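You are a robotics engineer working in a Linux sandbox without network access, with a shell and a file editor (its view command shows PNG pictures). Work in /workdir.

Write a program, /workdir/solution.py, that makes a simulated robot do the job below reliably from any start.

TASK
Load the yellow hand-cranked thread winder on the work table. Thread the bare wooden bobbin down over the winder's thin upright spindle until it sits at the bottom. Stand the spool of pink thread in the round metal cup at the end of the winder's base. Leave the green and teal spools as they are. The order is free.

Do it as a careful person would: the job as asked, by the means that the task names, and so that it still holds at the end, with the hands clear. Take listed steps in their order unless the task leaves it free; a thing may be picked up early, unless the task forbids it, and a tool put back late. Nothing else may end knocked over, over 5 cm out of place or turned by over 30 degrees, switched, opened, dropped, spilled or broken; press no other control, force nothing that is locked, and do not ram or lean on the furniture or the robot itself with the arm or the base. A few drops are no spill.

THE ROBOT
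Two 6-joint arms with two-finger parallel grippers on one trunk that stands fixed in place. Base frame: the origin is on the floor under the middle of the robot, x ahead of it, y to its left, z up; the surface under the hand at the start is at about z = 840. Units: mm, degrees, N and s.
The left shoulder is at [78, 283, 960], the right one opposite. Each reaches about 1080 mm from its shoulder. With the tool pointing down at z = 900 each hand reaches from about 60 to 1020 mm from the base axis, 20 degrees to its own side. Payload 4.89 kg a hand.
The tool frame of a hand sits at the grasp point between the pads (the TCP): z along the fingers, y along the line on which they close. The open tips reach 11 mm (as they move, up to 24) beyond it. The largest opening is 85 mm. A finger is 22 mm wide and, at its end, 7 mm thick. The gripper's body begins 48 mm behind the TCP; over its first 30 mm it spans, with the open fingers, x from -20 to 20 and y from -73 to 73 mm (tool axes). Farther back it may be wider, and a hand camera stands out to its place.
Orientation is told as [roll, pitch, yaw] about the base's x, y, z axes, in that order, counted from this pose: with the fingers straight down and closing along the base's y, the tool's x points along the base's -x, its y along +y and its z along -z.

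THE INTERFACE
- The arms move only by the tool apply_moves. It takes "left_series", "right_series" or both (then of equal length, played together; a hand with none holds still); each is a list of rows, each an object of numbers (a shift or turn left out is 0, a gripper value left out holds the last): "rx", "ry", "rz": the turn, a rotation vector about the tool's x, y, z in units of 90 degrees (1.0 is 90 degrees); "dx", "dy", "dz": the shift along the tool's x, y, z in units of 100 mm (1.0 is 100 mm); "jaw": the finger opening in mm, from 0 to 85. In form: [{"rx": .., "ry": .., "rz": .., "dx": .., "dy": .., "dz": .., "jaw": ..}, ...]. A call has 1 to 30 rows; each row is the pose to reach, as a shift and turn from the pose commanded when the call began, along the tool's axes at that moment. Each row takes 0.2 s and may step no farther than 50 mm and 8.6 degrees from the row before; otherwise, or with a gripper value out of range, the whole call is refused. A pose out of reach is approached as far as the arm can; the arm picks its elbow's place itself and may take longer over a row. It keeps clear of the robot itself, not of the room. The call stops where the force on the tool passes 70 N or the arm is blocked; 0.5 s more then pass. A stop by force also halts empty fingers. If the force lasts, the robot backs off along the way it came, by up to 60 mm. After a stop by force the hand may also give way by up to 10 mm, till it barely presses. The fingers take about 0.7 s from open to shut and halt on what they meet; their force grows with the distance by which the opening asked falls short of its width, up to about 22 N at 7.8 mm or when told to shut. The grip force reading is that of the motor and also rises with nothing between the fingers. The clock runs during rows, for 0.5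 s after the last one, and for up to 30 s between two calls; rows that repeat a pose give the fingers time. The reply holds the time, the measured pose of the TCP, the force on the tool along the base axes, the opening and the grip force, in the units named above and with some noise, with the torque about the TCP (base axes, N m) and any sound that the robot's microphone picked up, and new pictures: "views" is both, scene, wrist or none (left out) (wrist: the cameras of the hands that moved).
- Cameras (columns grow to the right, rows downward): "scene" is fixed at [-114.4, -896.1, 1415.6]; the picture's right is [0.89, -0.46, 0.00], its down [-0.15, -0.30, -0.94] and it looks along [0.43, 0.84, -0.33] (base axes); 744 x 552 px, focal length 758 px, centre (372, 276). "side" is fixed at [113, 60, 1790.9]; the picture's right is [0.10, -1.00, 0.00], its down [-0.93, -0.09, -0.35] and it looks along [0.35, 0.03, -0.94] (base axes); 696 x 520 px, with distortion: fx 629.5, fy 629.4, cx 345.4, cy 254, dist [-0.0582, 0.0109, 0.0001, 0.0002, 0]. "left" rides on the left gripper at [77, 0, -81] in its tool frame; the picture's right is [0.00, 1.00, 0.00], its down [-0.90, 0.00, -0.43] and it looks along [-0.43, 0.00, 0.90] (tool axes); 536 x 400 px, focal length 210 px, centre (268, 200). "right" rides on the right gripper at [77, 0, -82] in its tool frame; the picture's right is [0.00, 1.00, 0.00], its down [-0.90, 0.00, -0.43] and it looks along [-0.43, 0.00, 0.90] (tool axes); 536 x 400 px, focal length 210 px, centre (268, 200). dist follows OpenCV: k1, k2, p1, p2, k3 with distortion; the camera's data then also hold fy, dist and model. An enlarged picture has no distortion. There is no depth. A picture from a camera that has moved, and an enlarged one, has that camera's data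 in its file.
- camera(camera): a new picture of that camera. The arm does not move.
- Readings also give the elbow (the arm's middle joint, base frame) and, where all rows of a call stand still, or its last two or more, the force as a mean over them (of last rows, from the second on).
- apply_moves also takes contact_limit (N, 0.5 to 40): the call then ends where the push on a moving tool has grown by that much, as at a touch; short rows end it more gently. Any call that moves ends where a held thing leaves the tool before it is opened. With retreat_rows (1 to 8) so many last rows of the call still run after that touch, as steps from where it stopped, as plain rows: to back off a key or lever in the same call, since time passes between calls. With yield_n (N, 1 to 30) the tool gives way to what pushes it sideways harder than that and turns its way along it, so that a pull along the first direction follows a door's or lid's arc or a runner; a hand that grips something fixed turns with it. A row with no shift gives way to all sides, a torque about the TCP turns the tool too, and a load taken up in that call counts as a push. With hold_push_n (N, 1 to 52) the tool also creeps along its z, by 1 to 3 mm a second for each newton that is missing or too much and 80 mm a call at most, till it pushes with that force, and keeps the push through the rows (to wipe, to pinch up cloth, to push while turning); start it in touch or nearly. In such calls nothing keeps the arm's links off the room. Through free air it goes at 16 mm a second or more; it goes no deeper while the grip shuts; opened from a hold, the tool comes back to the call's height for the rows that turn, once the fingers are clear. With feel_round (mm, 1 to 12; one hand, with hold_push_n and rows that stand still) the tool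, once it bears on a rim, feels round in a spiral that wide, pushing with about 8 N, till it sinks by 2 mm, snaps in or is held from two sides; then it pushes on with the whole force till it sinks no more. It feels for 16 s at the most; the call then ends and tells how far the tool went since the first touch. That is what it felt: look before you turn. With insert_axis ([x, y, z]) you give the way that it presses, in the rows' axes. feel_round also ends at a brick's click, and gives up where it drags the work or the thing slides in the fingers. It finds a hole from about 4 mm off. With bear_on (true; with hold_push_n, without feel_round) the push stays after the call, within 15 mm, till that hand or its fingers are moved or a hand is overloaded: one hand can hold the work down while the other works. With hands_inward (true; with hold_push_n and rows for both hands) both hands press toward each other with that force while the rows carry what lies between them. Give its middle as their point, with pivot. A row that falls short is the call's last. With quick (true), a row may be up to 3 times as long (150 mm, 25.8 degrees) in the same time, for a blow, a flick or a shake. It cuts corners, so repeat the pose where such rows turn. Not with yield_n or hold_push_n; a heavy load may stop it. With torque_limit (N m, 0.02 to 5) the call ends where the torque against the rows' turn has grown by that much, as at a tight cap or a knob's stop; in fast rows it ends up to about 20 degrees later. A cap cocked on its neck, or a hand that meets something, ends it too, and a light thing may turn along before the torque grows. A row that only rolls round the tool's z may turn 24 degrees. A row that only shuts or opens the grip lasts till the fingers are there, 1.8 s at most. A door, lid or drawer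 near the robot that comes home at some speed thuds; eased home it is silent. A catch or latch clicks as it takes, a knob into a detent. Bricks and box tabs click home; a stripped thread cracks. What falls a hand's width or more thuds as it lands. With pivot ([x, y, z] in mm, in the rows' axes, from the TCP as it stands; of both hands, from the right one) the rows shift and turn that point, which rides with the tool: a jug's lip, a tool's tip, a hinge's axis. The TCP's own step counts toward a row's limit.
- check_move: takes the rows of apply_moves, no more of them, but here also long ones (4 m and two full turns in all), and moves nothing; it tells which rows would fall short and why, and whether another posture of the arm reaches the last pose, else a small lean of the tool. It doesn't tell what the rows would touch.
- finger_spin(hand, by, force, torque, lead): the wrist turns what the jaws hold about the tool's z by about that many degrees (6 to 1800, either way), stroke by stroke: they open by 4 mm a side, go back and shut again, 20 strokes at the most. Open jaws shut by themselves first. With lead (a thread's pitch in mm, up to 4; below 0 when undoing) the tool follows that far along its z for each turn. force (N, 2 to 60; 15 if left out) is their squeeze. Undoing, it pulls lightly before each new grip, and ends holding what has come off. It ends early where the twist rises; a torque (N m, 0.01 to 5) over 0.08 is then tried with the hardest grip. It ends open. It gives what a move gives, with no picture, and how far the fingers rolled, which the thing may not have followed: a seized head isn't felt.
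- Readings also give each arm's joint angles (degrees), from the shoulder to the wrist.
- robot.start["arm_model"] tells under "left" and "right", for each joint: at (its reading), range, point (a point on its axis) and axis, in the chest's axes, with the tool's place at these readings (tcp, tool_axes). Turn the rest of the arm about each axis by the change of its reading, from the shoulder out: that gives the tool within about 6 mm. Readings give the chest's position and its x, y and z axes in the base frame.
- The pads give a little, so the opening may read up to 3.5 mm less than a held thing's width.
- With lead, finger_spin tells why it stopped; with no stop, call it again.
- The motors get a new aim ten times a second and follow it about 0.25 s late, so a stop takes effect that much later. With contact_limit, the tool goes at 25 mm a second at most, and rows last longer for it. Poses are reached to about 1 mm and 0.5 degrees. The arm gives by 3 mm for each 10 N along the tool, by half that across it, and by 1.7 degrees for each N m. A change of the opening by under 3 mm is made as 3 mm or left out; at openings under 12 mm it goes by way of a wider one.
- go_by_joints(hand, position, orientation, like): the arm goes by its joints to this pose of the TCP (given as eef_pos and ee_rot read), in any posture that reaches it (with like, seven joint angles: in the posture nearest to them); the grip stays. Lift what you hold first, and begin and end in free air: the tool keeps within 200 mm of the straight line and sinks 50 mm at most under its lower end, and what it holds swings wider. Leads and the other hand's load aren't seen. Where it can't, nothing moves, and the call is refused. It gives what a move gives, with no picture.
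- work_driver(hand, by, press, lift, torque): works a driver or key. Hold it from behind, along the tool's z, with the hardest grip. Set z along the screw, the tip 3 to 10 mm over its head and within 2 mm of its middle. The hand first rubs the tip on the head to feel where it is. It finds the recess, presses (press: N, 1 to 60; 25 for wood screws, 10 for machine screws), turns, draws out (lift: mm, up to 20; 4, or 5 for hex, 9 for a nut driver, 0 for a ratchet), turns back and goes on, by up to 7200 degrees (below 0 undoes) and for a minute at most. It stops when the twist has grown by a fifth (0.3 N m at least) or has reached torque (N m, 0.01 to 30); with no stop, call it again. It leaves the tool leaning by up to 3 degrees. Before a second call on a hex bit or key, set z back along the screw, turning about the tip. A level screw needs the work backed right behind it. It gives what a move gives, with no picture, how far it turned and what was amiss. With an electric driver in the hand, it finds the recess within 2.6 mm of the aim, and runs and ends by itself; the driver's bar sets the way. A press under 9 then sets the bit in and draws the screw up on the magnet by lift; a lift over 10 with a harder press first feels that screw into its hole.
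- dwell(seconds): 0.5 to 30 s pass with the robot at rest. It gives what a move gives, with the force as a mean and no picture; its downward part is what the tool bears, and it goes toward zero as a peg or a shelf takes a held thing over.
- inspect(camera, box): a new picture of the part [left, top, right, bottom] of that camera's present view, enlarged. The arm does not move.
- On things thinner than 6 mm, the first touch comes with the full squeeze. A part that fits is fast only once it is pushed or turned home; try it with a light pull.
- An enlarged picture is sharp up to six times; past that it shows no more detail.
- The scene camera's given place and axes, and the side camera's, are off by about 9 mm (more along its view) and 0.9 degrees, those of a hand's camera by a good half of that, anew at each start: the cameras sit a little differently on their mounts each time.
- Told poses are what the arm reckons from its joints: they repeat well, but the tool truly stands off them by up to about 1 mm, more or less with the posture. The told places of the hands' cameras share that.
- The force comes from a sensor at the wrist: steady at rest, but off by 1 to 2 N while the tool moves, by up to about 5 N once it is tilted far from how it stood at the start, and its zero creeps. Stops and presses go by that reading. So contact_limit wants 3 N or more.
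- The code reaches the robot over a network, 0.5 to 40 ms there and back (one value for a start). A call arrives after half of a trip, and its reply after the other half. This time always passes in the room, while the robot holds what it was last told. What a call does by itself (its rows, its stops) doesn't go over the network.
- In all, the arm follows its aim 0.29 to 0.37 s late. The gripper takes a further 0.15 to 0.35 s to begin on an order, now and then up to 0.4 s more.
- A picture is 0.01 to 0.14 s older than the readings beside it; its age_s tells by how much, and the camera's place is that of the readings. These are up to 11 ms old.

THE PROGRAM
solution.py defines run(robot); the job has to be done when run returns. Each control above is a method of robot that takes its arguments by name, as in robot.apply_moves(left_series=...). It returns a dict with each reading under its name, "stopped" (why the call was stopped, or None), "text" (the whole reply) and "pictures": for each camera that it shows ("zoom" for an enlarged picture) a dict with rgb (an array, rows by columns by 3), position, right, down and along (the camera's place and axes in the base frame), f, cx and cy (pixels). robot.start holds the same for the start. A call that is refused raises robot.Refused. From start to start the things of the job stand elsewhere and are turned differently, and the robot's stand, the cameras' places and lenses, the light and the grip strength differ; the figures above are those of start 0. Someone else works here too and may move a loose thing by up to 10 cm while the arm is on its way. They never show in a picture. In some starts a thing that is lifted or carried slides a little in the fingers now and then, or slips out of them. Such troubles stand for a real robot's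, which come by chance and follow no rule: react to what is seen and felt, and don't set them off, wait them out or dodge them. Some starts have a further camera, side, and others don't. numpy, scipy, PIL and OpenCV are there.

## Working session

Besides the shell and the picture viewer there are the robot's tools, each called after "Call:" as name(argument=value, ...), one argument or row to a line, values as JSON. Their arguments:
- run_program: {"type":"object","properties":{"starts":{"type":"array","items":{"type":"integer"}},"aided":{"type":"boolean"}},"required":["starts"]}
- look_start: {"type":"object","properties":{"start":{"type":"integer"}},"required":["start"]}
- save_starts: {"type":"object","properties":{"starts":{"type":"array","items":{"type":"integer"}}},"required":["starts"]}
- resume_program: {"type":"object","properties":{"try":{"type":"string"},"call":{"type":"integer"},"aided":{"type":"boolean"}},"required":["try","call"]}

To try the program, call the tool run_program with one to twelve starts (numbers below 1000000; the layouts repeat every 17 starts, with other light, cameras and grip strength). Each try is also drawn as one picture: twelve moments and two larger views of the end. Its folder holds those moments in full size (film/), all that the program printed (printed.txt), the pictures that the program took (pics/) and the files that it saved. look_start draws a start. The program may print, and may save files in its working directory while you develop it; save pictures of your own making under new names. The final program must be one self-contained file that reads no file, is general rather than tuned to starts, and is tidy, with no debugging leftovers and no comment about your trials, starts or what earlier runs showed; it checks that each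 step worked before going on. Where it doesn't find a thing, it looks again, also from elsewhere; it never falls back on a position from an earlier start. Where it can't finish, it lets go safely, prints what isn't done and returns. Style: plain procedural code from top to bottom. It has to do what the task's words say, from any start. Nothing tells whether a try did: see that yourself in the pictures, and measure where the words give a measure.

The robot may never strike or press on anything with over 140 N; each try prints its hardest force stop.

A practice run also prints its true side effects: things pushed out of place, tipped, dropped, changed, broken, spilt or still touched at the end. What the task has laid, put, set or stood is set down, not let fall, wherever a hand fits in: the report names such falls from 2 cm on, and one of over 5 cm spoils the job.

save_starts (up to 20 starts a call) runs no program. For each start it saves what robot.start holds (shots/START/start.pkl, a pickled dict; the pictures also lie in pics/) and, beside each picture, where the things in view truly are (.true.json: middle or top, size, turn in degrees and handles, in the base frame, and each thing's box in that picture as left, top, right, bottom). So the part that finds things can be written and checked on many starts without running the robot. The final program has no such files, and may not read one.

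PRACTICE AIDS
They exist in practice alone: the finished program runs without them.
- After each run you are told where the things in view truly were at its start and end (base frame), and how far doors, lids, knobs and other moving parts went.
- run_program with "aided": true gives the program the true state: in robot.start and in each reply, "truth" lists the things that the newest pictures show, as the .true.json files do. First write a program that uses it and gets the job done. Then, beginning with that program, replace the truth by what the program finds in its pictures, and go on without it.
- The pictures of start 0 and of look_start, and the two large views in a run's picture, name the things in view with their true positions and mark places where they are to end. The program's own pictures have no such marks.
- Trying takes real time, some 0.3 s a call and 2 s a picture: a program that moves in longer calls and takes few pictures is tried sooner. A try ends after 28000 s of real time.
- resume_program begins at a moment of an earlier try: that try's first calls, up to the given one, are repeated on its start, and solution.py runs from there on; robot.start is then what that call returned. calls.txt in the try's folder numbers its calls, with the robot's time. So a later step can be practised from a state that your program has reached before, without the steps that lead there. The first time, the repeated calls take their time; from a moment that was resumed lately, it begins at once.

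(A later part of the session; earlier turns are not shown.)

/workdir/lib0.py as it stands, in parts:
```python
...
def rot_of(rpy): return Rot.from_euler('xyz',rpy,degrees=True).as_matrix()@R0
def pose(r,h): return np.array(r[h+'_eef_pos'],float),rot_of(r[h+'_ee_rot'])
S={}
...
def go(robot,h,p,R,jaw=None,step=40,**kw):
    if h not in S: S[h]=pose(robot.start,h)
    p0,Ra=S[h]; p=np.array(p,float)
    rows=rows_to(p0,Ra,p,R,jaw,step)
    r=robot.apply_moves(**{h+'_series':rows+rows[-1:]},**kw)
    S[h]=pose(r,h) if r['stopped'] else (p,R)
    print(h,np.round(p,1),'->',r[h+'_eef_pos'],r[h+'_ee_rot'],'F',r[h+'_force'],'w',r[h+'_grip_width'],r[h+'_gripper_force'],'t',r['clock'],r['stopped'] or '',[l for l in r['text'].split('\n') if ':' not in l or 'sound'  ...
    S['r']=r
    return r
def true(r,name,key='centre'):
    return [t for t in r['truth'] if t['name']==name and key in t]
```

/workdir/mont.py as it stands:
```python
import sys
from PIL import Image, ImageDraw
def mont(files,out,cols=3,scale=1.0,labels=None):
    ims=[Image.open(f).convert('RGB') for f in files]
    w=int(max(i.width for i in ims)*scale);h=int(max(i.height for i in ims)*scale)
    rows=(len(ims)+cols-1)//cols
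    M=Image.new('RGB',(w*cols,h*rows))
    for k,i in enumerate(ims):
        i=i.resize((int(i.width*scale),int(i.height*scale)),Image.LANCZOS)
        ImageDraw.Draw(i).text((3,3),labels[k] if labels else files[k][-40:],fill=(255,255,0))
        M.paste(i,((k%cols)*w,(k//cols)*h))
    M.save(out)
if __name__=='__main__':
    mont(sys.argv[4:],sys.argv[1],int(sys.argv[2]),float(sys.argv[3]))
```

Call:
run_program(
  starts=[0,4],
  aided=true,
)

```text
start 0: the program ran to its end; ended at 51 s after 30 calls; force stops 0; side effects: none; picture: runs/003_start0/film.png
truly, at the start (base frame, mm): wooden bobbin middle [428.0, 95.0, 860.0], turned 174.0 degrees; winder spindle top [523.0, 113.0, 916.0], turned -45.0 degrees; thread spool middle [416.0, -111.0, 865.0], turned -105.0 degrees; winder spool cup top [472.0, 165.0, 855.0], turned -45.0 degrees; winder spindle middle [523.0, 113.0, 914.0], turned to -0.0 degrees (shut 0.0, open 360.0); winder crank middle [617.0, 41.0, 950.0], turned to -0.0 degrees (shut 0.0, open 360.0); thread spool middle [623.0, -190.0, 865.0], turned 135.0 degrees; spare button middle [735.0, 212.0, 842.0], turned 155.0 degrees; thread spool middle [662.0, -229.0, 865.0], turned 135.0 degrees
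truly, at the end (base frame, mm): wooden bobbin middle [523.0, 112.0, 936.0], turned 84.0 degrees; winder spindle top [523.0, 113.0, 916.0], turned -45.0 degrees; thread spool middle [473.0, 163.0, 881.0], turned 171.0 degrees; winder spool cup top [472.0, 165.0, 855.0], turned -45.0 degrees; winder spindle middle [523.0, 113.0, 914.0], turned to -0.2 degrees (shut 0.0, open 360.0); winder crank middle [617.0, 41.0, 950.0], turned to -0.1 degrees (shut 0.0, open 360.0); spare button middle [735.0, 212.0, 842.0], turned 155.0 degrees; button jar lid middle [834.0, 113.0, 919.0], turned -55.0 degrees; spare button middle [792.0, 198.0, 842.0], turned 135.0 degrees; button jar middle [834.0, 113.0, 881.0], turned -55.0 degrees; thread spool middle [623.0, -190.0, 865.0], turned 135.0 degrees; presser foot middle [882.0, -128.0, 1060.0], slid to 0.0 (shut 0.0, open 25.0); thread spool middle [662.0, -229.0, 865.0], turned 135.0 degrees
truly, parts that move: winder spindle turns from 0 (shut) to 360 (open) degrees: -0 at the start, -0.2 to -0 on the way, -0.2 at the end; winder crank turns from 0 (shut) to 360 (open) degrees: -0 at the start, -0.1 to -0 on the way, -0.1 at the end; work table thread top drawer slides from 0 (shut) to 350 (open) mm: 0 at the start, 0 to 0 on the way, 0 at the end; needle bar slides from 0 (shut) to 22 (open) mm: 0 at the start, 0 to 0 on the way, 0 at the end; presser foot slides from 0 (shut) to 25 (open) mm: 0 at the start, 0 to 0 on the way, 0 at the end
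right [428.  95. 868.] -> [427.8, 95.1, 867.9] [0.1, 0.1, 45.1] F [0.2, -0.4, 0.0] w 60.5 0.0 t 35.3  []
{'name': 'wooden bobbin', 'centre': [428.0, 95.0, 860.0], 'size': [32.0, 32.0, 40.0], 'yaw': 174.0, 'tilt': 0, 'foot_top_z': [840.0, 880.0]}
right [428.  95. 868.] -> [427.8, 95.1, 867.9] [0.1, 0.1, 45.1] F [-0.1, -0.6, 0.1] w 31.6 21.9 t 37.0  []
right [428.  95. 868.] -> [427.8, 95.1, 867.9] [0.1, 0.1, 45.1] F [-0.1, -0.6, 0.0] w 31.6 22.0 t 38.0  []
{'name': 'wooden bobbin', 'centre': [428.0, 95.0, 860.0], 'size': [32.0, 32.0, 40.0], 'yaw': 174.0, 'tilt': 0, 'foot_top_z': [840.0, 880.0]}
right [428.  95. 878.] -> [427.9, 94.8, 877.2] [0.1, 0.1, 45.1] F [-0.4, 0.0, -0.1] w 31.6 22.2 t 39.1  []
{'name': 'wooden bobbin', 'centre': [428.0, 95.0, 870.0], 'size': [32.0, 32.0, 40.0], 'yaw': 174.0, 'tilt': 0, 'foot_top_z': [850.0, 890.0]}
right [ 428.   95. 1000.] -> [427.8, 94.9, 1000.1] [0.1, 0.1, 45.1] F [-0.2, 0.3, -0.4] w 31.6 21.7 t 40.8  []
{'name': 'wooden bobbin', 'centre': [428.0, 95.0, 992.0], 'size': [32.0, 32.0, 40.0], 'yaw': 174.0, 'tilt': 0, 'foot_top_z': [972.0, 1012.0]}
right [ 523.  113. 1000.] -> [522.2, 113.0, 999.5] [0.4, 0.1, -44.9] F [-0.2, 0.1, 0.1] w 31.6 21.3 t 44.3  []
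{'name': 'wooden bobbin', 'centre': [523.0, 112.0, 992.0], 'size': [32.0, 32.0, 40.0], 'yaw': 84.0, 'tilt': 0, 'foot_top_z': [972.0, 1012.0]}
right [523. 113. 972.] -> [522.5, 113.2, 972.2] [0.3, 0.1, -44.8] F [0.0, -0.2, -0.4] w 31.6 21.8 t 45.4  []
{'name': 'wooden bobbin', 'centre': [523.0, 112.0, 964.0], 'size': [32.0, 32.0, 40.0], 'yaw': 84.0, 'tilt': 0, 'foot_top_z': [944.0, 984.0]}
right [523. 113. 940.] -> [522.6, 113.3, 943.6] [0.3, 0.1, -44.8] F [1.1, -0.4, 1.3] w 31.6 22.0 t 47.5 stopped in row 2 (right hand): the force on the tool changed by as much as was asked; the commanded pose now lies on the row's line, as far along as the tool got []
{'name': 'wooden bobbin', 'centre': [523.0, 112.0, 936.0], 'size': [32.0, 32.0, 40.0], 'yaw': 84.0, 'tilt': 0, 'foot_top_z': [916.0, 956.0]}
right [522.6 113.3 943.6] -> [522.6, 113.3, 943.6] [0.3, 0.1, -44.8] F [1.0, -0.3, 0.5] w 50.0 0.1 t 48.6  []
right [ 522.6  113.3 1030. ] -> [522.3, 112.9, 1030.2] [-0.1, -0.1, -44.8] F [-0.4, 0.4, -0.6] w 50.0 0.1 t 50.1  []
{'name': 'wooden bobbin', 'centre': [523.0, 112.0, 936.0], 'size': [32.0, 32.0, 40.0], 'yaw': 84.0, 'tilt': 0, 'foot_top_z': [916.0, 956.0]}
right [ 522.6  113.3 1100. ] -> [522.3, 112.9, 1100.5] [-0.1, -0.1, -44.8] F [0.2, -0.6, -0.8] w 50.0 0.1 t 51.4  []

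start 4: the program ran to its end; ended at 52 s after 31 calls; force stops 0; side effects: none; picture: runs/003_start4/film.png
truly, at the start (base frame, mm): wooden bobbin middle [340.0, -23.0, 860.0], turned -91.0 degrees; winder spindle top [488.0, 78.0, 916.0], turned -45.0 degrees; thread spool middle [425.0, -136.0, 865.0], turned -2.0 degrees; winder spool cup top [436.0, 129.0, 855.0], turned -45.0 degrees; winder spindle middle [488.0, 78.0, 914.0], turned to -0.0 degrees (shut 0.0, open 360.0); winder crank middle [582.0, 6.0, 950.0], turned to -0.0 degrees (shut 0.0, open 360.0); thread spool middle [536.0, -277.0, 865.0], turned 135.0 degrees; spare button middle [700.0, 177.0, 842.0], turned 155.0 degrees; thread spool middle [575.0, -316.0, 865.0], turned 135.0 degrees; spare button middle [757.0, 163.0, 842.0], turned 135.0 degrees; presser foot middle [847.0, -163.0, 1060.0], slid to 0.0 (shut 0.0, open 25.0); button jar lid middle [799.0, 78.0, 919.0], turned -55.0 degrees
truly, at the end (base frame, mm): wooden bobbin middle [488.0, 78.0, 936.0], turned 179.0 degrees; winder spindle top [488.0, 78.0, 916.0], turned -45.0 degrees; thread spool middle [437.0, 129.0, 881.0], turned -81.0 degrees; winder spool cup top [436.0, 129.0, 855.0], turned -45.0 degrees; winder spindle middle [488.0, 78.0, 914.0], turned to 0.1 degrees (shut 0.0, open 360.0); winder crank middle [582.0, 6.0, 950.0], turned to 0.0 degrees (shut 0.0, open 360.0); spare button middle [700.0, 177.0, 842.0], turned 155.0 degrees; button jar lid middle [799.0, 78.0, 919.0], turned -55.0 degrees; spare button middle [757.0, 163.0, 842.0], turned 135.0 degrees; button jar middle [799.0, 78.0, 881.0], turned -55.0 degrees; thread spool middle [536.0, -277.0, 865.0], turned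 135.0 degrees; presser foot middle [847.0, -163.0, 1060.0], slid to 0.0 (shut 0.0, open 25.0)
truly, parts that move: winder spindle turns from 0 (shut) to 360 (open) degrees: -0 at the start, -0 to 0.1 on the way, 0.1 at the end; winder crank turns from 0 (shut) to 360 (open) degrees: -0 at the start, -0 to -0 on the way, 0 at the end; presser foot slides from 0 (shut) to 25 (open) mm: 0 at the start, 0 to 0 on the way, 0 at the end; needle bar slides from 0 (shut) to 22 (open) mm: 0 at the start, 0 to 0 on the way, 0 at the end; work table thread top drawer slides from 0 (shut) to 350 (open) mm: 0 at the start, 0 to 0 on the way, 0 at the end
]}
right [340. -23. 868.] -> [340.1, -22.9, 867.9] [0.0, 0.0, 45.1] F [0.1, 0.0, 0.4] w 60.1 0.1 t 36.2  []
{'name': 'wooden bobbin', 'centre': [340.0, -23.0, 860.0], 'size': [32.0, 32.0, 40.0], 'yaw': -91.0, 'tilt': 0, 'foot_top_z': [840.0, 880.0]}
right [340. -23. 868.] -> [340.1, -22.9, 868.0] [0.0, 0.0, 45.1] F [0.4, -0.1, 0.7] w 32.0 42.5 t 38.5  []
right [340. -23. 868.] -> [340.1, -22.9, 868.0] [0.0, 0.0, 45.1] F [0.1, 0.1, 0.6] w 32.0 42.8 t 39.5  []
{'name': 'wooden bobbin', 'centre': [340.0, -24.0, 860.0], 'size': [32.0, 32.0, 40.0], 'yaw': -91.0, 'tilt': 0, 'foot_top_z': [840.0, 880.0]}
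right [340. -23. 878.] -> [340.1, -23.1, 877.6] [0.0, 0.0, 45.1] F [-0.2, 0.0, -0.4] w 32.0 42.4 t 40.5  []
{'name': 'wooden bobbin', 'centre': [340.0, -24.0, 870.0], 'size': [32.0, 32.0, 40.0], 'yaw': -91.0, 'tilt': 0, 'foot_top_z': [850.0, 890.0]}
right [ 340.  -23. 1000.] -> [340.3, -23.2, 999.8] [0.0, 0.0, 45.1] F [-0.3, -0.2, -0.2] w 32.0 42.5 t 42.1  []
{'name': 'wooden bobbin', 'centre': [340.0, -24.0, 992.0], 'size': [32.0, 32.0, 40.0], 'yaw': -91.0, 'tilt': 0, 'foot_top_z': [972.0, 1012.0]}
right [ 488.   78. 1000.] -> [488.4, 77.8, 999.9] [0.2, 0.3, -44.7] F [-0.2, -0.5, -0.1] w 32.0 42.1 t 45.6  []
{'name': 'wooden bobbin', 'centre': [488.0, 78.0, 992.0], 'size': [32.0, 32.0, 40.0], 'yaw': 179.0, 'tilt': 0, 'foot_top_z': [972.0, 1012.0]}
right [488.  78. 972.] -> [488.5, 77.6, 971.7] [0.2, 0.3, -44.7] F [0.4, -0.3, 0.1] w 32.0 42.2 t 46.6  []
{'name': 'wooden bobbin', 'centre': [488.0, 78.0, 964.0], 'size': [32.0, 32.0, 40.0], 'yaw': 179.0, 'tilt': 0, 'foot_top_z': [944.0, 984.0]}
right [488.  78. 940.] -> [488.3, 78.3, 943.8] [0.2, 0.3, -44.7] F [0.3, -0.1, 0.2] w 32.0 42.5 t 48.7 stopped in row 2 (right hand): the force on the tool changed by as much as was asked; the commanded pose now lies on the row's line, as far along as the tool got []
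{'name': 'wooden bobbin', 'centre': [488.0, 78.0, 936.0], 'size': [32.0, 32.0, 40.0], 'yaw': 179.0, 'tilt': 0, 'foot_top_z': [916.0, 956.0]}
right [488.3  78.3 943.8] -> [488.2, 78.3, 943.8] [-0.3, 0.1, -45.2] F [0.3, 0.0, 0.1] w 49.5 0.0 t 49.8  []
right [ 488.3   78.3 1030. ] -> [488.7, 78.0, 1029.9] [-0.2, 0.1, -45.2] F [0.2, -0.1, -0.7] w 49.5 0.1 t 51.2  []
{'name': 'wooden bobbin', 'centre': [488.0, 78.0, 936.0], 'size': [32.0, 32.0, 40.0], 'yaw': 179.0, 'tilt': 0, 'foot_top_z': [916.0, 956.0]}
right [ 488.3   78.3 1100. ] -> [488.2, 78.1, 1100.1] [-0.3, 0.1, -45.2] F [0.0, 0.0, -0.6] w 49.5 0.1 t 52.4  []
```

```bash
cd /workdir; head -32 runs/004_start4/printed.txt 2>/dev/null || head -32 runs/003_start4/printed.txt | cut -c1-250; ls runs runs/003_start0/pics | tr '\n' ' '; python3 mont.py v/a.png 4 0.9 $(ls runs/003_start0/pics/*_right.png | tail -n +2 | sed -n '2,5p;7,10p;12,15p;17,20p')
```

```text
left [ 450.  520. 1230.] -> [449.5, 519.6, 1229.9] [-0.1, 0.0, 0.0] F [0.5, -0.8, -0.3] w 85.1 0.0 t 2.3  []
right [ 425. -136. 1080.] -> [424.7, -136.1, 1079.9] [-0.1, 0.1, 44.9] F [-0.3, 0.2, 0.5] w 85.1 0.1 t 4.3  []
right [ 425. -136. 1000.] -> [424.9, -135.9, 999.6] [-0.1, 0.1, 44.8] F [0.0, 0.2, 0.3] w 60.1 0.1 t 5.5  []
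{'name': 'thread spool', 'centre': [425.0, -136.0, 865.0], 'size': [32.0, 30.0, 50.0], 'yaw': -2.0, 'tilt': 0, 'foot_top_z': [840.0, 890.0]}
right [ 425. -136.  930.] -> [425.3, -135.6, 930.3] [-0.1, 0.1, 44.9] F [-0.1, -0.3, 0.3] w 60.1 0.0 t 6.8  []
{'name': 'thread spool', 'centre': [469.0, -166.0, 865.0], 'size': [32.0, 30.0, 50.0], 'yaw': 10.0, 'tilt': 0, 'foot_top_z': [840.0, 890.0]}
MOVED
right [ 469. -166.  930.] -> [468.8, -165.8, 930.0] [-0.1, 0.1, 44.8] F [-0.1, 0.3, 0.0] w 60.4 0.1 t 8.0  []
right [ 469. -166.  915.] -> [469.0, -165.7, 915.1] [-0.1, 0.1, 44.8] F [0.1, -0.3, 0.2] w 60.1 0.0 t 9.0  []
{'name': 'thread spool', 'centre': [469.0, -166.0, 865.0], 'size': [32.0, 30.0, 50.0], 'yaw': 10.0, 'tilt': 0, 'foot_top_z': [840.0, 890.0]}
right [ 469. -166.  883.] -> [468.9, -165.8, 883.0] [-0.1, 0.1, 44.8] F [0.0, -0.1, 0.3] w 60.1 0.0 t 11.1  []
{'name': 'thread spool', 'centre': [469.0, -166.0, 865.0], 'size': [32.0, 30.0, 50.0], 'yaw': 10.0, 'tilt': 0, 'foot_top_z': [840.0, 890.0]}
right [ 469. -166.  883.] -> [469.0, -165.8, 883.1] [-0.1, 0.1, 44.8] F [0.0, -0.1, 0.4] w 30.4 42.7 t 13.6  []
right [ 469. -166.  883.] -> [469.0, -165.8, 883.1] [-0.1, 0.1, 44.8] F [0.2, -0.3, 0.4] w 30.4 41.9 t 14.6  []
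{'name': 'thread spool', 'centre': [469.0, -166.0, 865.0], 'size': [32.0, 30.0, 50.0], 'yaw': 9.0, 'tilt': 0, 'foot_top_z': [840.0, 890.0]}
right [ 469. -166.  893.] -> [469.1, -165.7, 893.0] [-0.1, 0.1, 44.8] F [0.0, -0.4, 0.1] w 30.4 42.6 t 15.6  []
{'name': 'thread spool', 'centre': [470.0, -166.0, 875.0], 'size': [32.0, 30.0, 50.0], 'yaw': 9.0, 'tilt': 0, 'foot_top_z': [850.0, 900.0]}
right [ 469. -166. 1000.] -> [468.7, -165.9, 1000.1] [-0.1, 0.1, 44.8] F [-0.1, -0.2, -0.4] w 30.4 42.1 t 17.0  []
{'name': 'thread spool', 'centre': [469.0, -166.0, 982.0], 'size': [32.0, 30.0, 50.0], 'yaw': 9.0, 'tilt': 0, 'foot_top_z': [956.0, 1007.0]}
right [ 436.  129. 1000.] -> [435.9, 129.3, 1000.2] [0.3, -0.1, -45.1] F [0.2, -0.1, 0.0] w 30.4 42.5 t 20.5  []
{'name': 'thread spool', 'centre': [437.0, 129.0, 982.0], 'size': [32.0, 30.0, 50.0], 'yaw': -81.0, 'tilt': 1, 'foot_top_z': [956.0, 1007.0]}
right [436. 129. 926.] -> [436.3, 129.2, 926.4] [0.1, -0.1, -45.1] F [0.1, 0.0, 0.1] w 30.4 41.8 t 21.7  []
{'name': 'thread spool', 'centre': [437.0, 129.0, 908.0], 'size': [32.0, 30.0, 50.0], 'yaw': -81.0, 'tilt': 1, 'foot_top_z': [883.0, 933.0]}
right [436. 129. 894.] -> [436.3, 129.1, 899.7] [0.1, -0.1, -45.1] F [-0.1, 0.5, 0.6] w 30.4 42.1 t 23.7 stopped in row 2 (right hand): the force on the tool changed by as much as was asked; the commanded pose now lies on the row's line, as far along
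{'name': 'thread spool', 'centre': [437.0, 129.0, 881.0], 'size': [32.0, 30.0, 50.0], 'yaw': -81.0, 'tilt': 0, 'foot_top_z': [856.0, 906.0]}
right [436.3 129.1 899.7] -> [436.3, 129.1, 899.6] [0.1, -0.1, -45.1] F [-0.2, 0.1, 0.3] w 50.2 0.1 t 25.4  []
right [ 436.3  129.1 1030. ] -> [436.6, 129.3, 1029.7] [0.1, -0.1, -45.1] F [-0.3, 0.2, -0.7] w 50.2 0.1 t 27.0  []
{'name': 'thread spool', 'centre': [437.0, 129.0, 881.0], 'size': [32.0, 30.0, 50.0], 'yaw': -81.0, 'tilt': 0, 'foot_top_z': [856.0, 906.0]}
right [ 340.  -23. 1080.] -> [340.5, -23.2, 1079.9] [0.3, 0.2, 45.1] F [0.5, 0.2, 0.1] w 50.2 0.0 t 30.4  []
right [ 340.  -23. 1000.] -> [340.7, -23.0, 999.2] [0.0, 0.0, 45.1] F [0.0, -0.2, 0.3] w 60.1 0.1 t 31.7  []
{'name': 'wooden bobbin', 'centre': [340.0, -23.0, 860.0], 'size': [32.0, 32.0, 40.0], 'yaw': -91.0, 'tilt': 0, 'foot_top_z': [840.0, 880.0]}
right [340. -23. 930.] -> [340.2, -22.9, 929.9] [0.0, 0.0, 45.1] F [-0.4, 0.1, -0.1] w 60.1 0.1 t 32.9  []
runs: 002_start4 003_start0 003_start4  runs/003_start0/pics: 000_left.json 000_left.png 000_right.json 000_right.png 000_scene.json 000_scene.png 000_side.json 000_side.png 003_right.json 003_right.png 005_right.json 005_right.png 006_right.json 006_right.png 007_right.json 007_right.png 010_right.json 010_right.png 011_right.json 011_right.png 012_right.json 012_right.png 013_right.json 013_right.png 015_right.json 015_right.png 016_right.json 016_right.png 018_right.json 018_right.png 021_right.json 021_right.png 022_right.json 022_right.png 024_right.json 024_right.png 025_right.json 025_right.png 028_right.json 028_right.png 029_right.json 029_right.png 030_right.json 030_right.png 031_right.json 031_right.png 033_right.json 033_right.png 034_right.json 034_right.png 036_right.json 036_right.png 
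```

View /workdir/v/a.png

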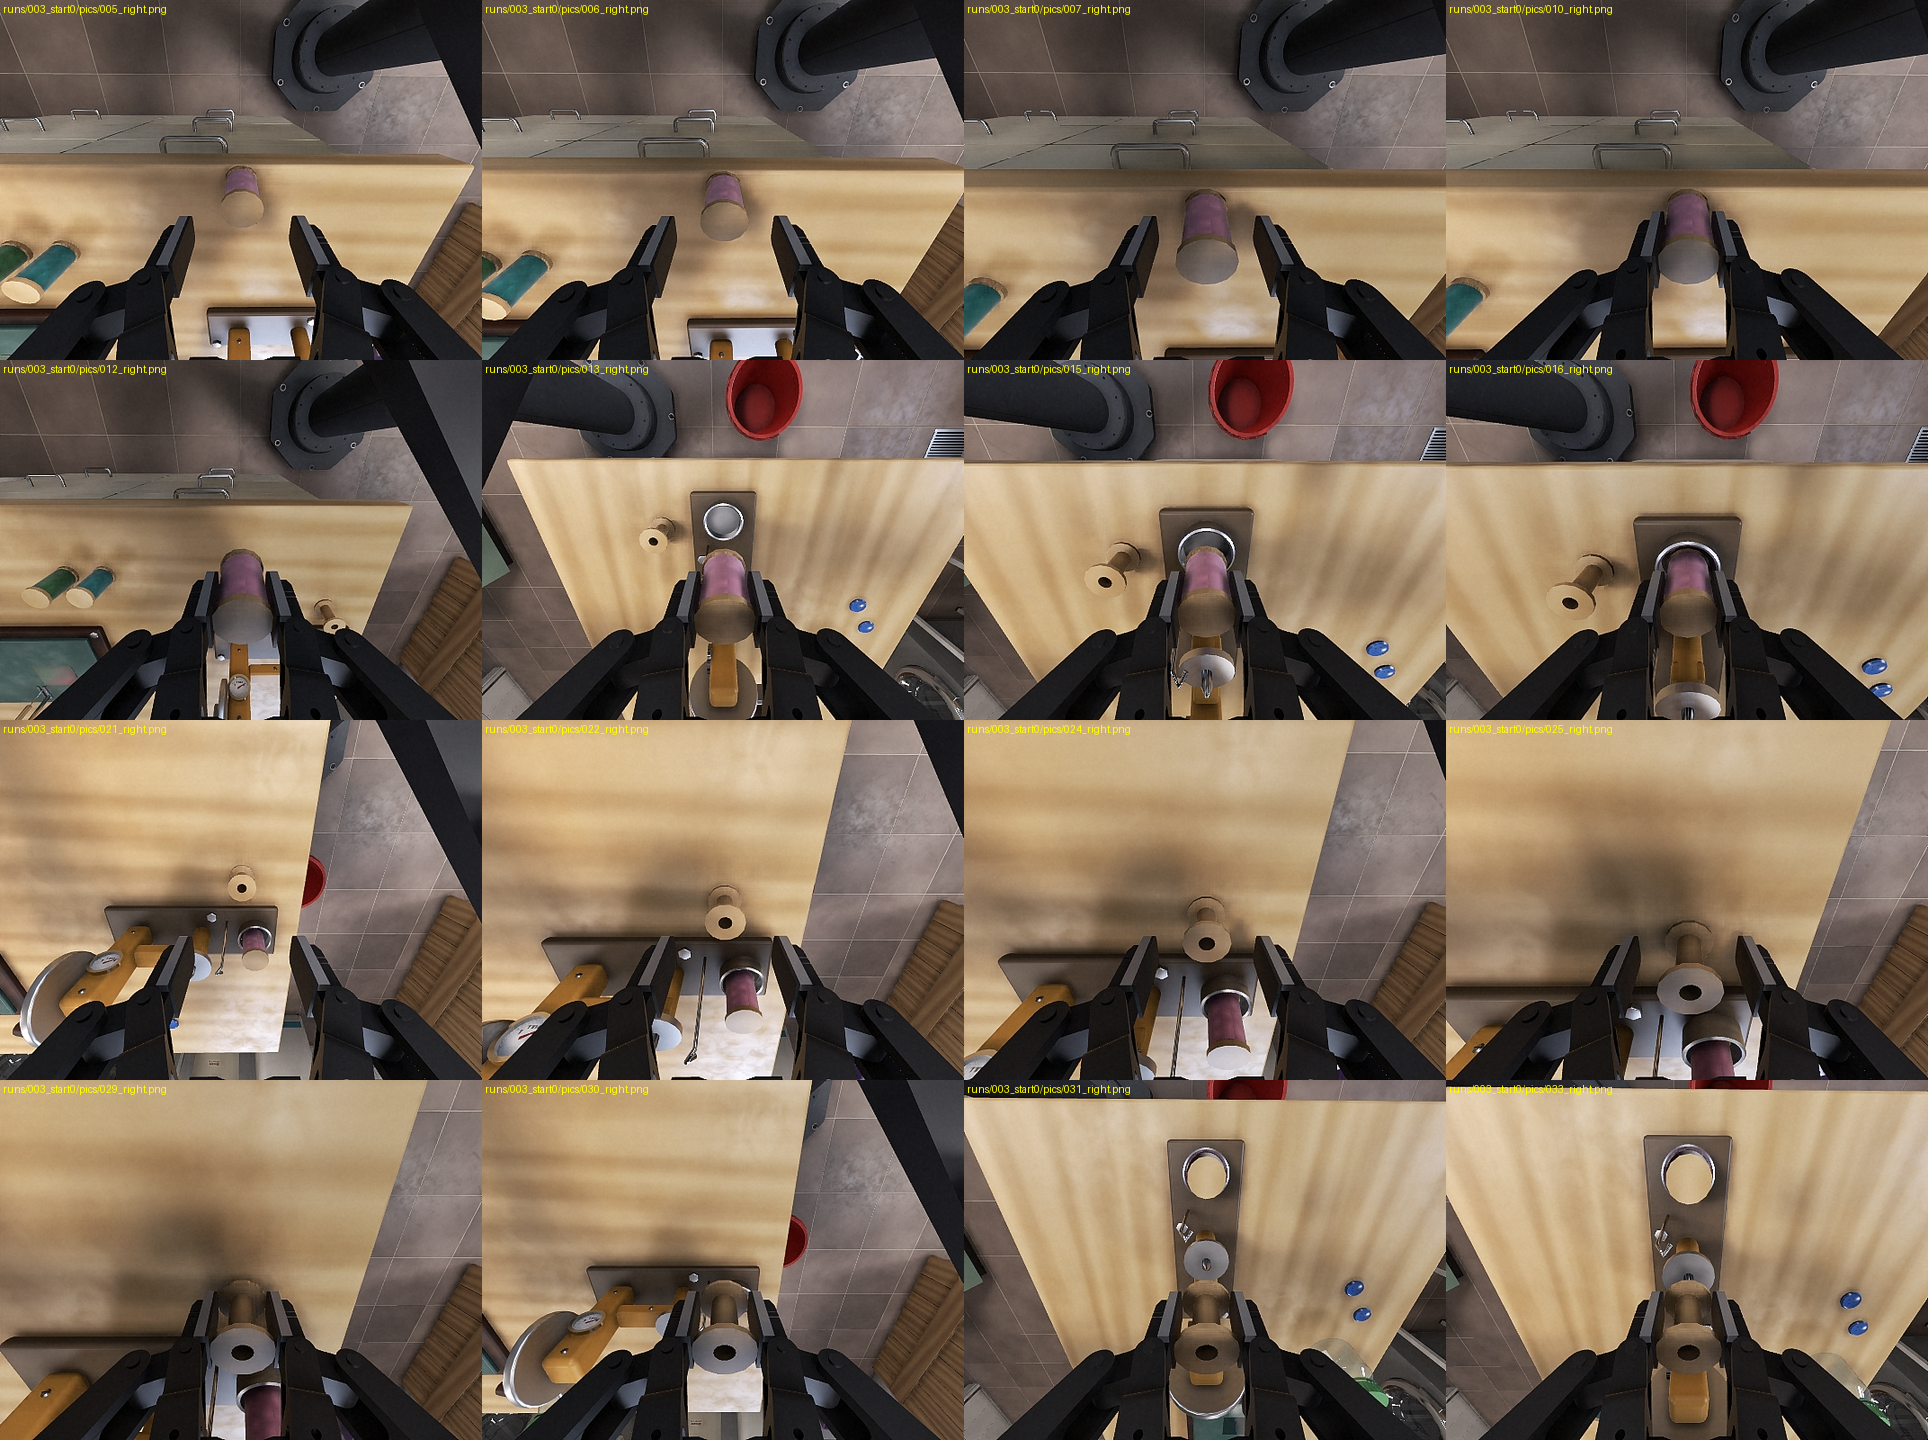

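```bash
cd /workdir; sed -i "s/^    print(h,np.round/    log(h,np.round/" lib0.py; cat >> lib0.py <<'E'
import cv2
def log(*a):
    with open('log.txt','a') as f: print(*a,file=f)
DATA=[]
def keep(tag,r,cam):
    p=dict(r['pictures'][cam]); p['rgb']=cv2.imencode('.png',p['rgb'])[1]
    DATA.append(dict(tag=tag,pic=p,truth=r.get('truth'),read={k:v for k,v in S['r'].items() if k.startswith('right_')}))
    pickle.dump(DATA,open('data.pkl','wb'))
def zoom(robot,tag,pts,margin):
    p,R=pose(S['r'],'right'); c=p+R@np.array([77,0,-82.]); A=R@np.array([[0,1,0],[-.902,0,-.4315],[-.4315,0,.902]]).T
    q=(np.array(pts,float)-c)@A; uv=q[:,:2]/q[:,2:]*209.9+[268,200]; m=(margin*209.9/q[:,2:])
    lo=np.maximum((uv-m).min(0),0); hi=np.minimum((uv+m).max(0),[536,400])
    r=robot.inspect(camera='right',box=[int(lo[0]),int(lo[1]),int(hi[0]),int(hi[1])]); keep(tag,r,'zoom'); return r
E
cat lib0.py > solution.py; cat >> solution.py <<'E'
def thing(r,name):
    c=true(r,name)
    if name=='thread spool': c=[t for t in c if not (t['yaw']==135 and t['tilt']==0)]
    return c[0] if c else None
def run(robot):
    r=robot.start
    sp=np.array(true(r,'winder spindle','top')[0]['top']); cup=np.array(true(r,'winder spool cup','top')[0]['top'])
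    go(robot,'left',[450,520,1230],rot_of([0,0,0]))
    for p in ((400,-150,1170),(380,130,1170),(530,0,1170)):
        r=go(robot,'right',p,rot_of([0,0,0]),views='wrist'); keep('survey',r,'right')
    mid=(sp+cup)/2; mid[2]=916
    for yaw,roll,pitch,zt in ((0,0,0,280),(90,0,0,120),(45,0,20,150),(0,20,0,160),(-90,0,0,120),(-45,0,-20,160),(-45,0,0,110)):
        R=Rot.from_euler('z',yaw,degrees=True).as_matrix()@rot_of([roll,pitch,0])
        go(robot,'right',mid-R@np.array([35,0,zt]),R)
        zoom(robot,'calib',[sp,cup+[0,0,15]],38)
    Rp=rot_of([0,0,-45])
    order=[('thread spool',cup,50,43),('wooden bobbin',sp,40,28)]
    if int(robot.start['left_eef_pos'][0]*10)%2: order=order[::-1]
    for name,goal,h,gz in order:
        t=thing(robot.start,name); c=np.array(t['centre'])
        R=rot_of([0,0,45])
        go(robot,'right',[c[0],c[1],1080],R)
        for z in (1020,890+h):
            r=go(robot,'right',[c[0],c[1],z],R,jaw=60,views='wrist'); keep('over '+name,r,'right')
            t=thing(r,name) or t; log(t)
            if np.linalg.norm(np.array(t['centre'])-c)>1:
                c=np.array(t['centre']); log('MOVED')
                go(robot,'right',[c[0],c[1],1020],R)
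                go(robot,'right',[c[0],c[1],z],R)
            zoom(robot,'overzoom '+name,[c],45)
        r=go(robot,'right',[c[0],c[1],840+gz],R,contact_limit=8)
        r=zoom(robot,'between '+name,[c],40);  log(thing(r,name))
        r=go(robot,'right',[c[0],c[1],840+gz],R,jaw=0)
        ok=True
        for p,RR in (([c[0],c[1],850+gz],R),([c[0],c[1],1000],R),([goal[0],goal[1],1000],Rp),([goal[0],goal[1],goal[2]+gz+28],Rp)):
            r=go(robot,'right',p,RR)
            if r['stopped'] or r['right_grip_width']<20:
                log(r['text']); ok=False
                r=robot.dwell(seconds=2); log(r['text'])
                q=S['right'][0]
                r=go(robot,'right',[q[0],q[1],1100],RR,jaw=85,views='wrist'); keep('lost '+name,r,'right'); log('LOST',thing(r,name))
                break
            r=zoom(robot,'held '+name,[np.array(p)+[0,0,h/2-gz]],40); t=thing(r,name)
            tp,tR=pose(S['r'],'right')
            log('HELD',t and (np.round(tR.T@(np.array(t['centre'])-tp),1),t['tilt']))
        if not ok: continue
        r=go(robot,'right',[goal[0],goal[1],goal[2]+gz-4],Rp,contact_limit=5)
        p=S['right'][0]
        r=go(robot,'right',p,Rp,jaw=50)
        r=go(robot,'right',[p[0],p[1],1030],Rp)
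        r=zoom(robot,'placed '+name,[goal+[0,0,h/2]],50); log('PLACED',thing(r,name))
E
```

```text
(no output)
```

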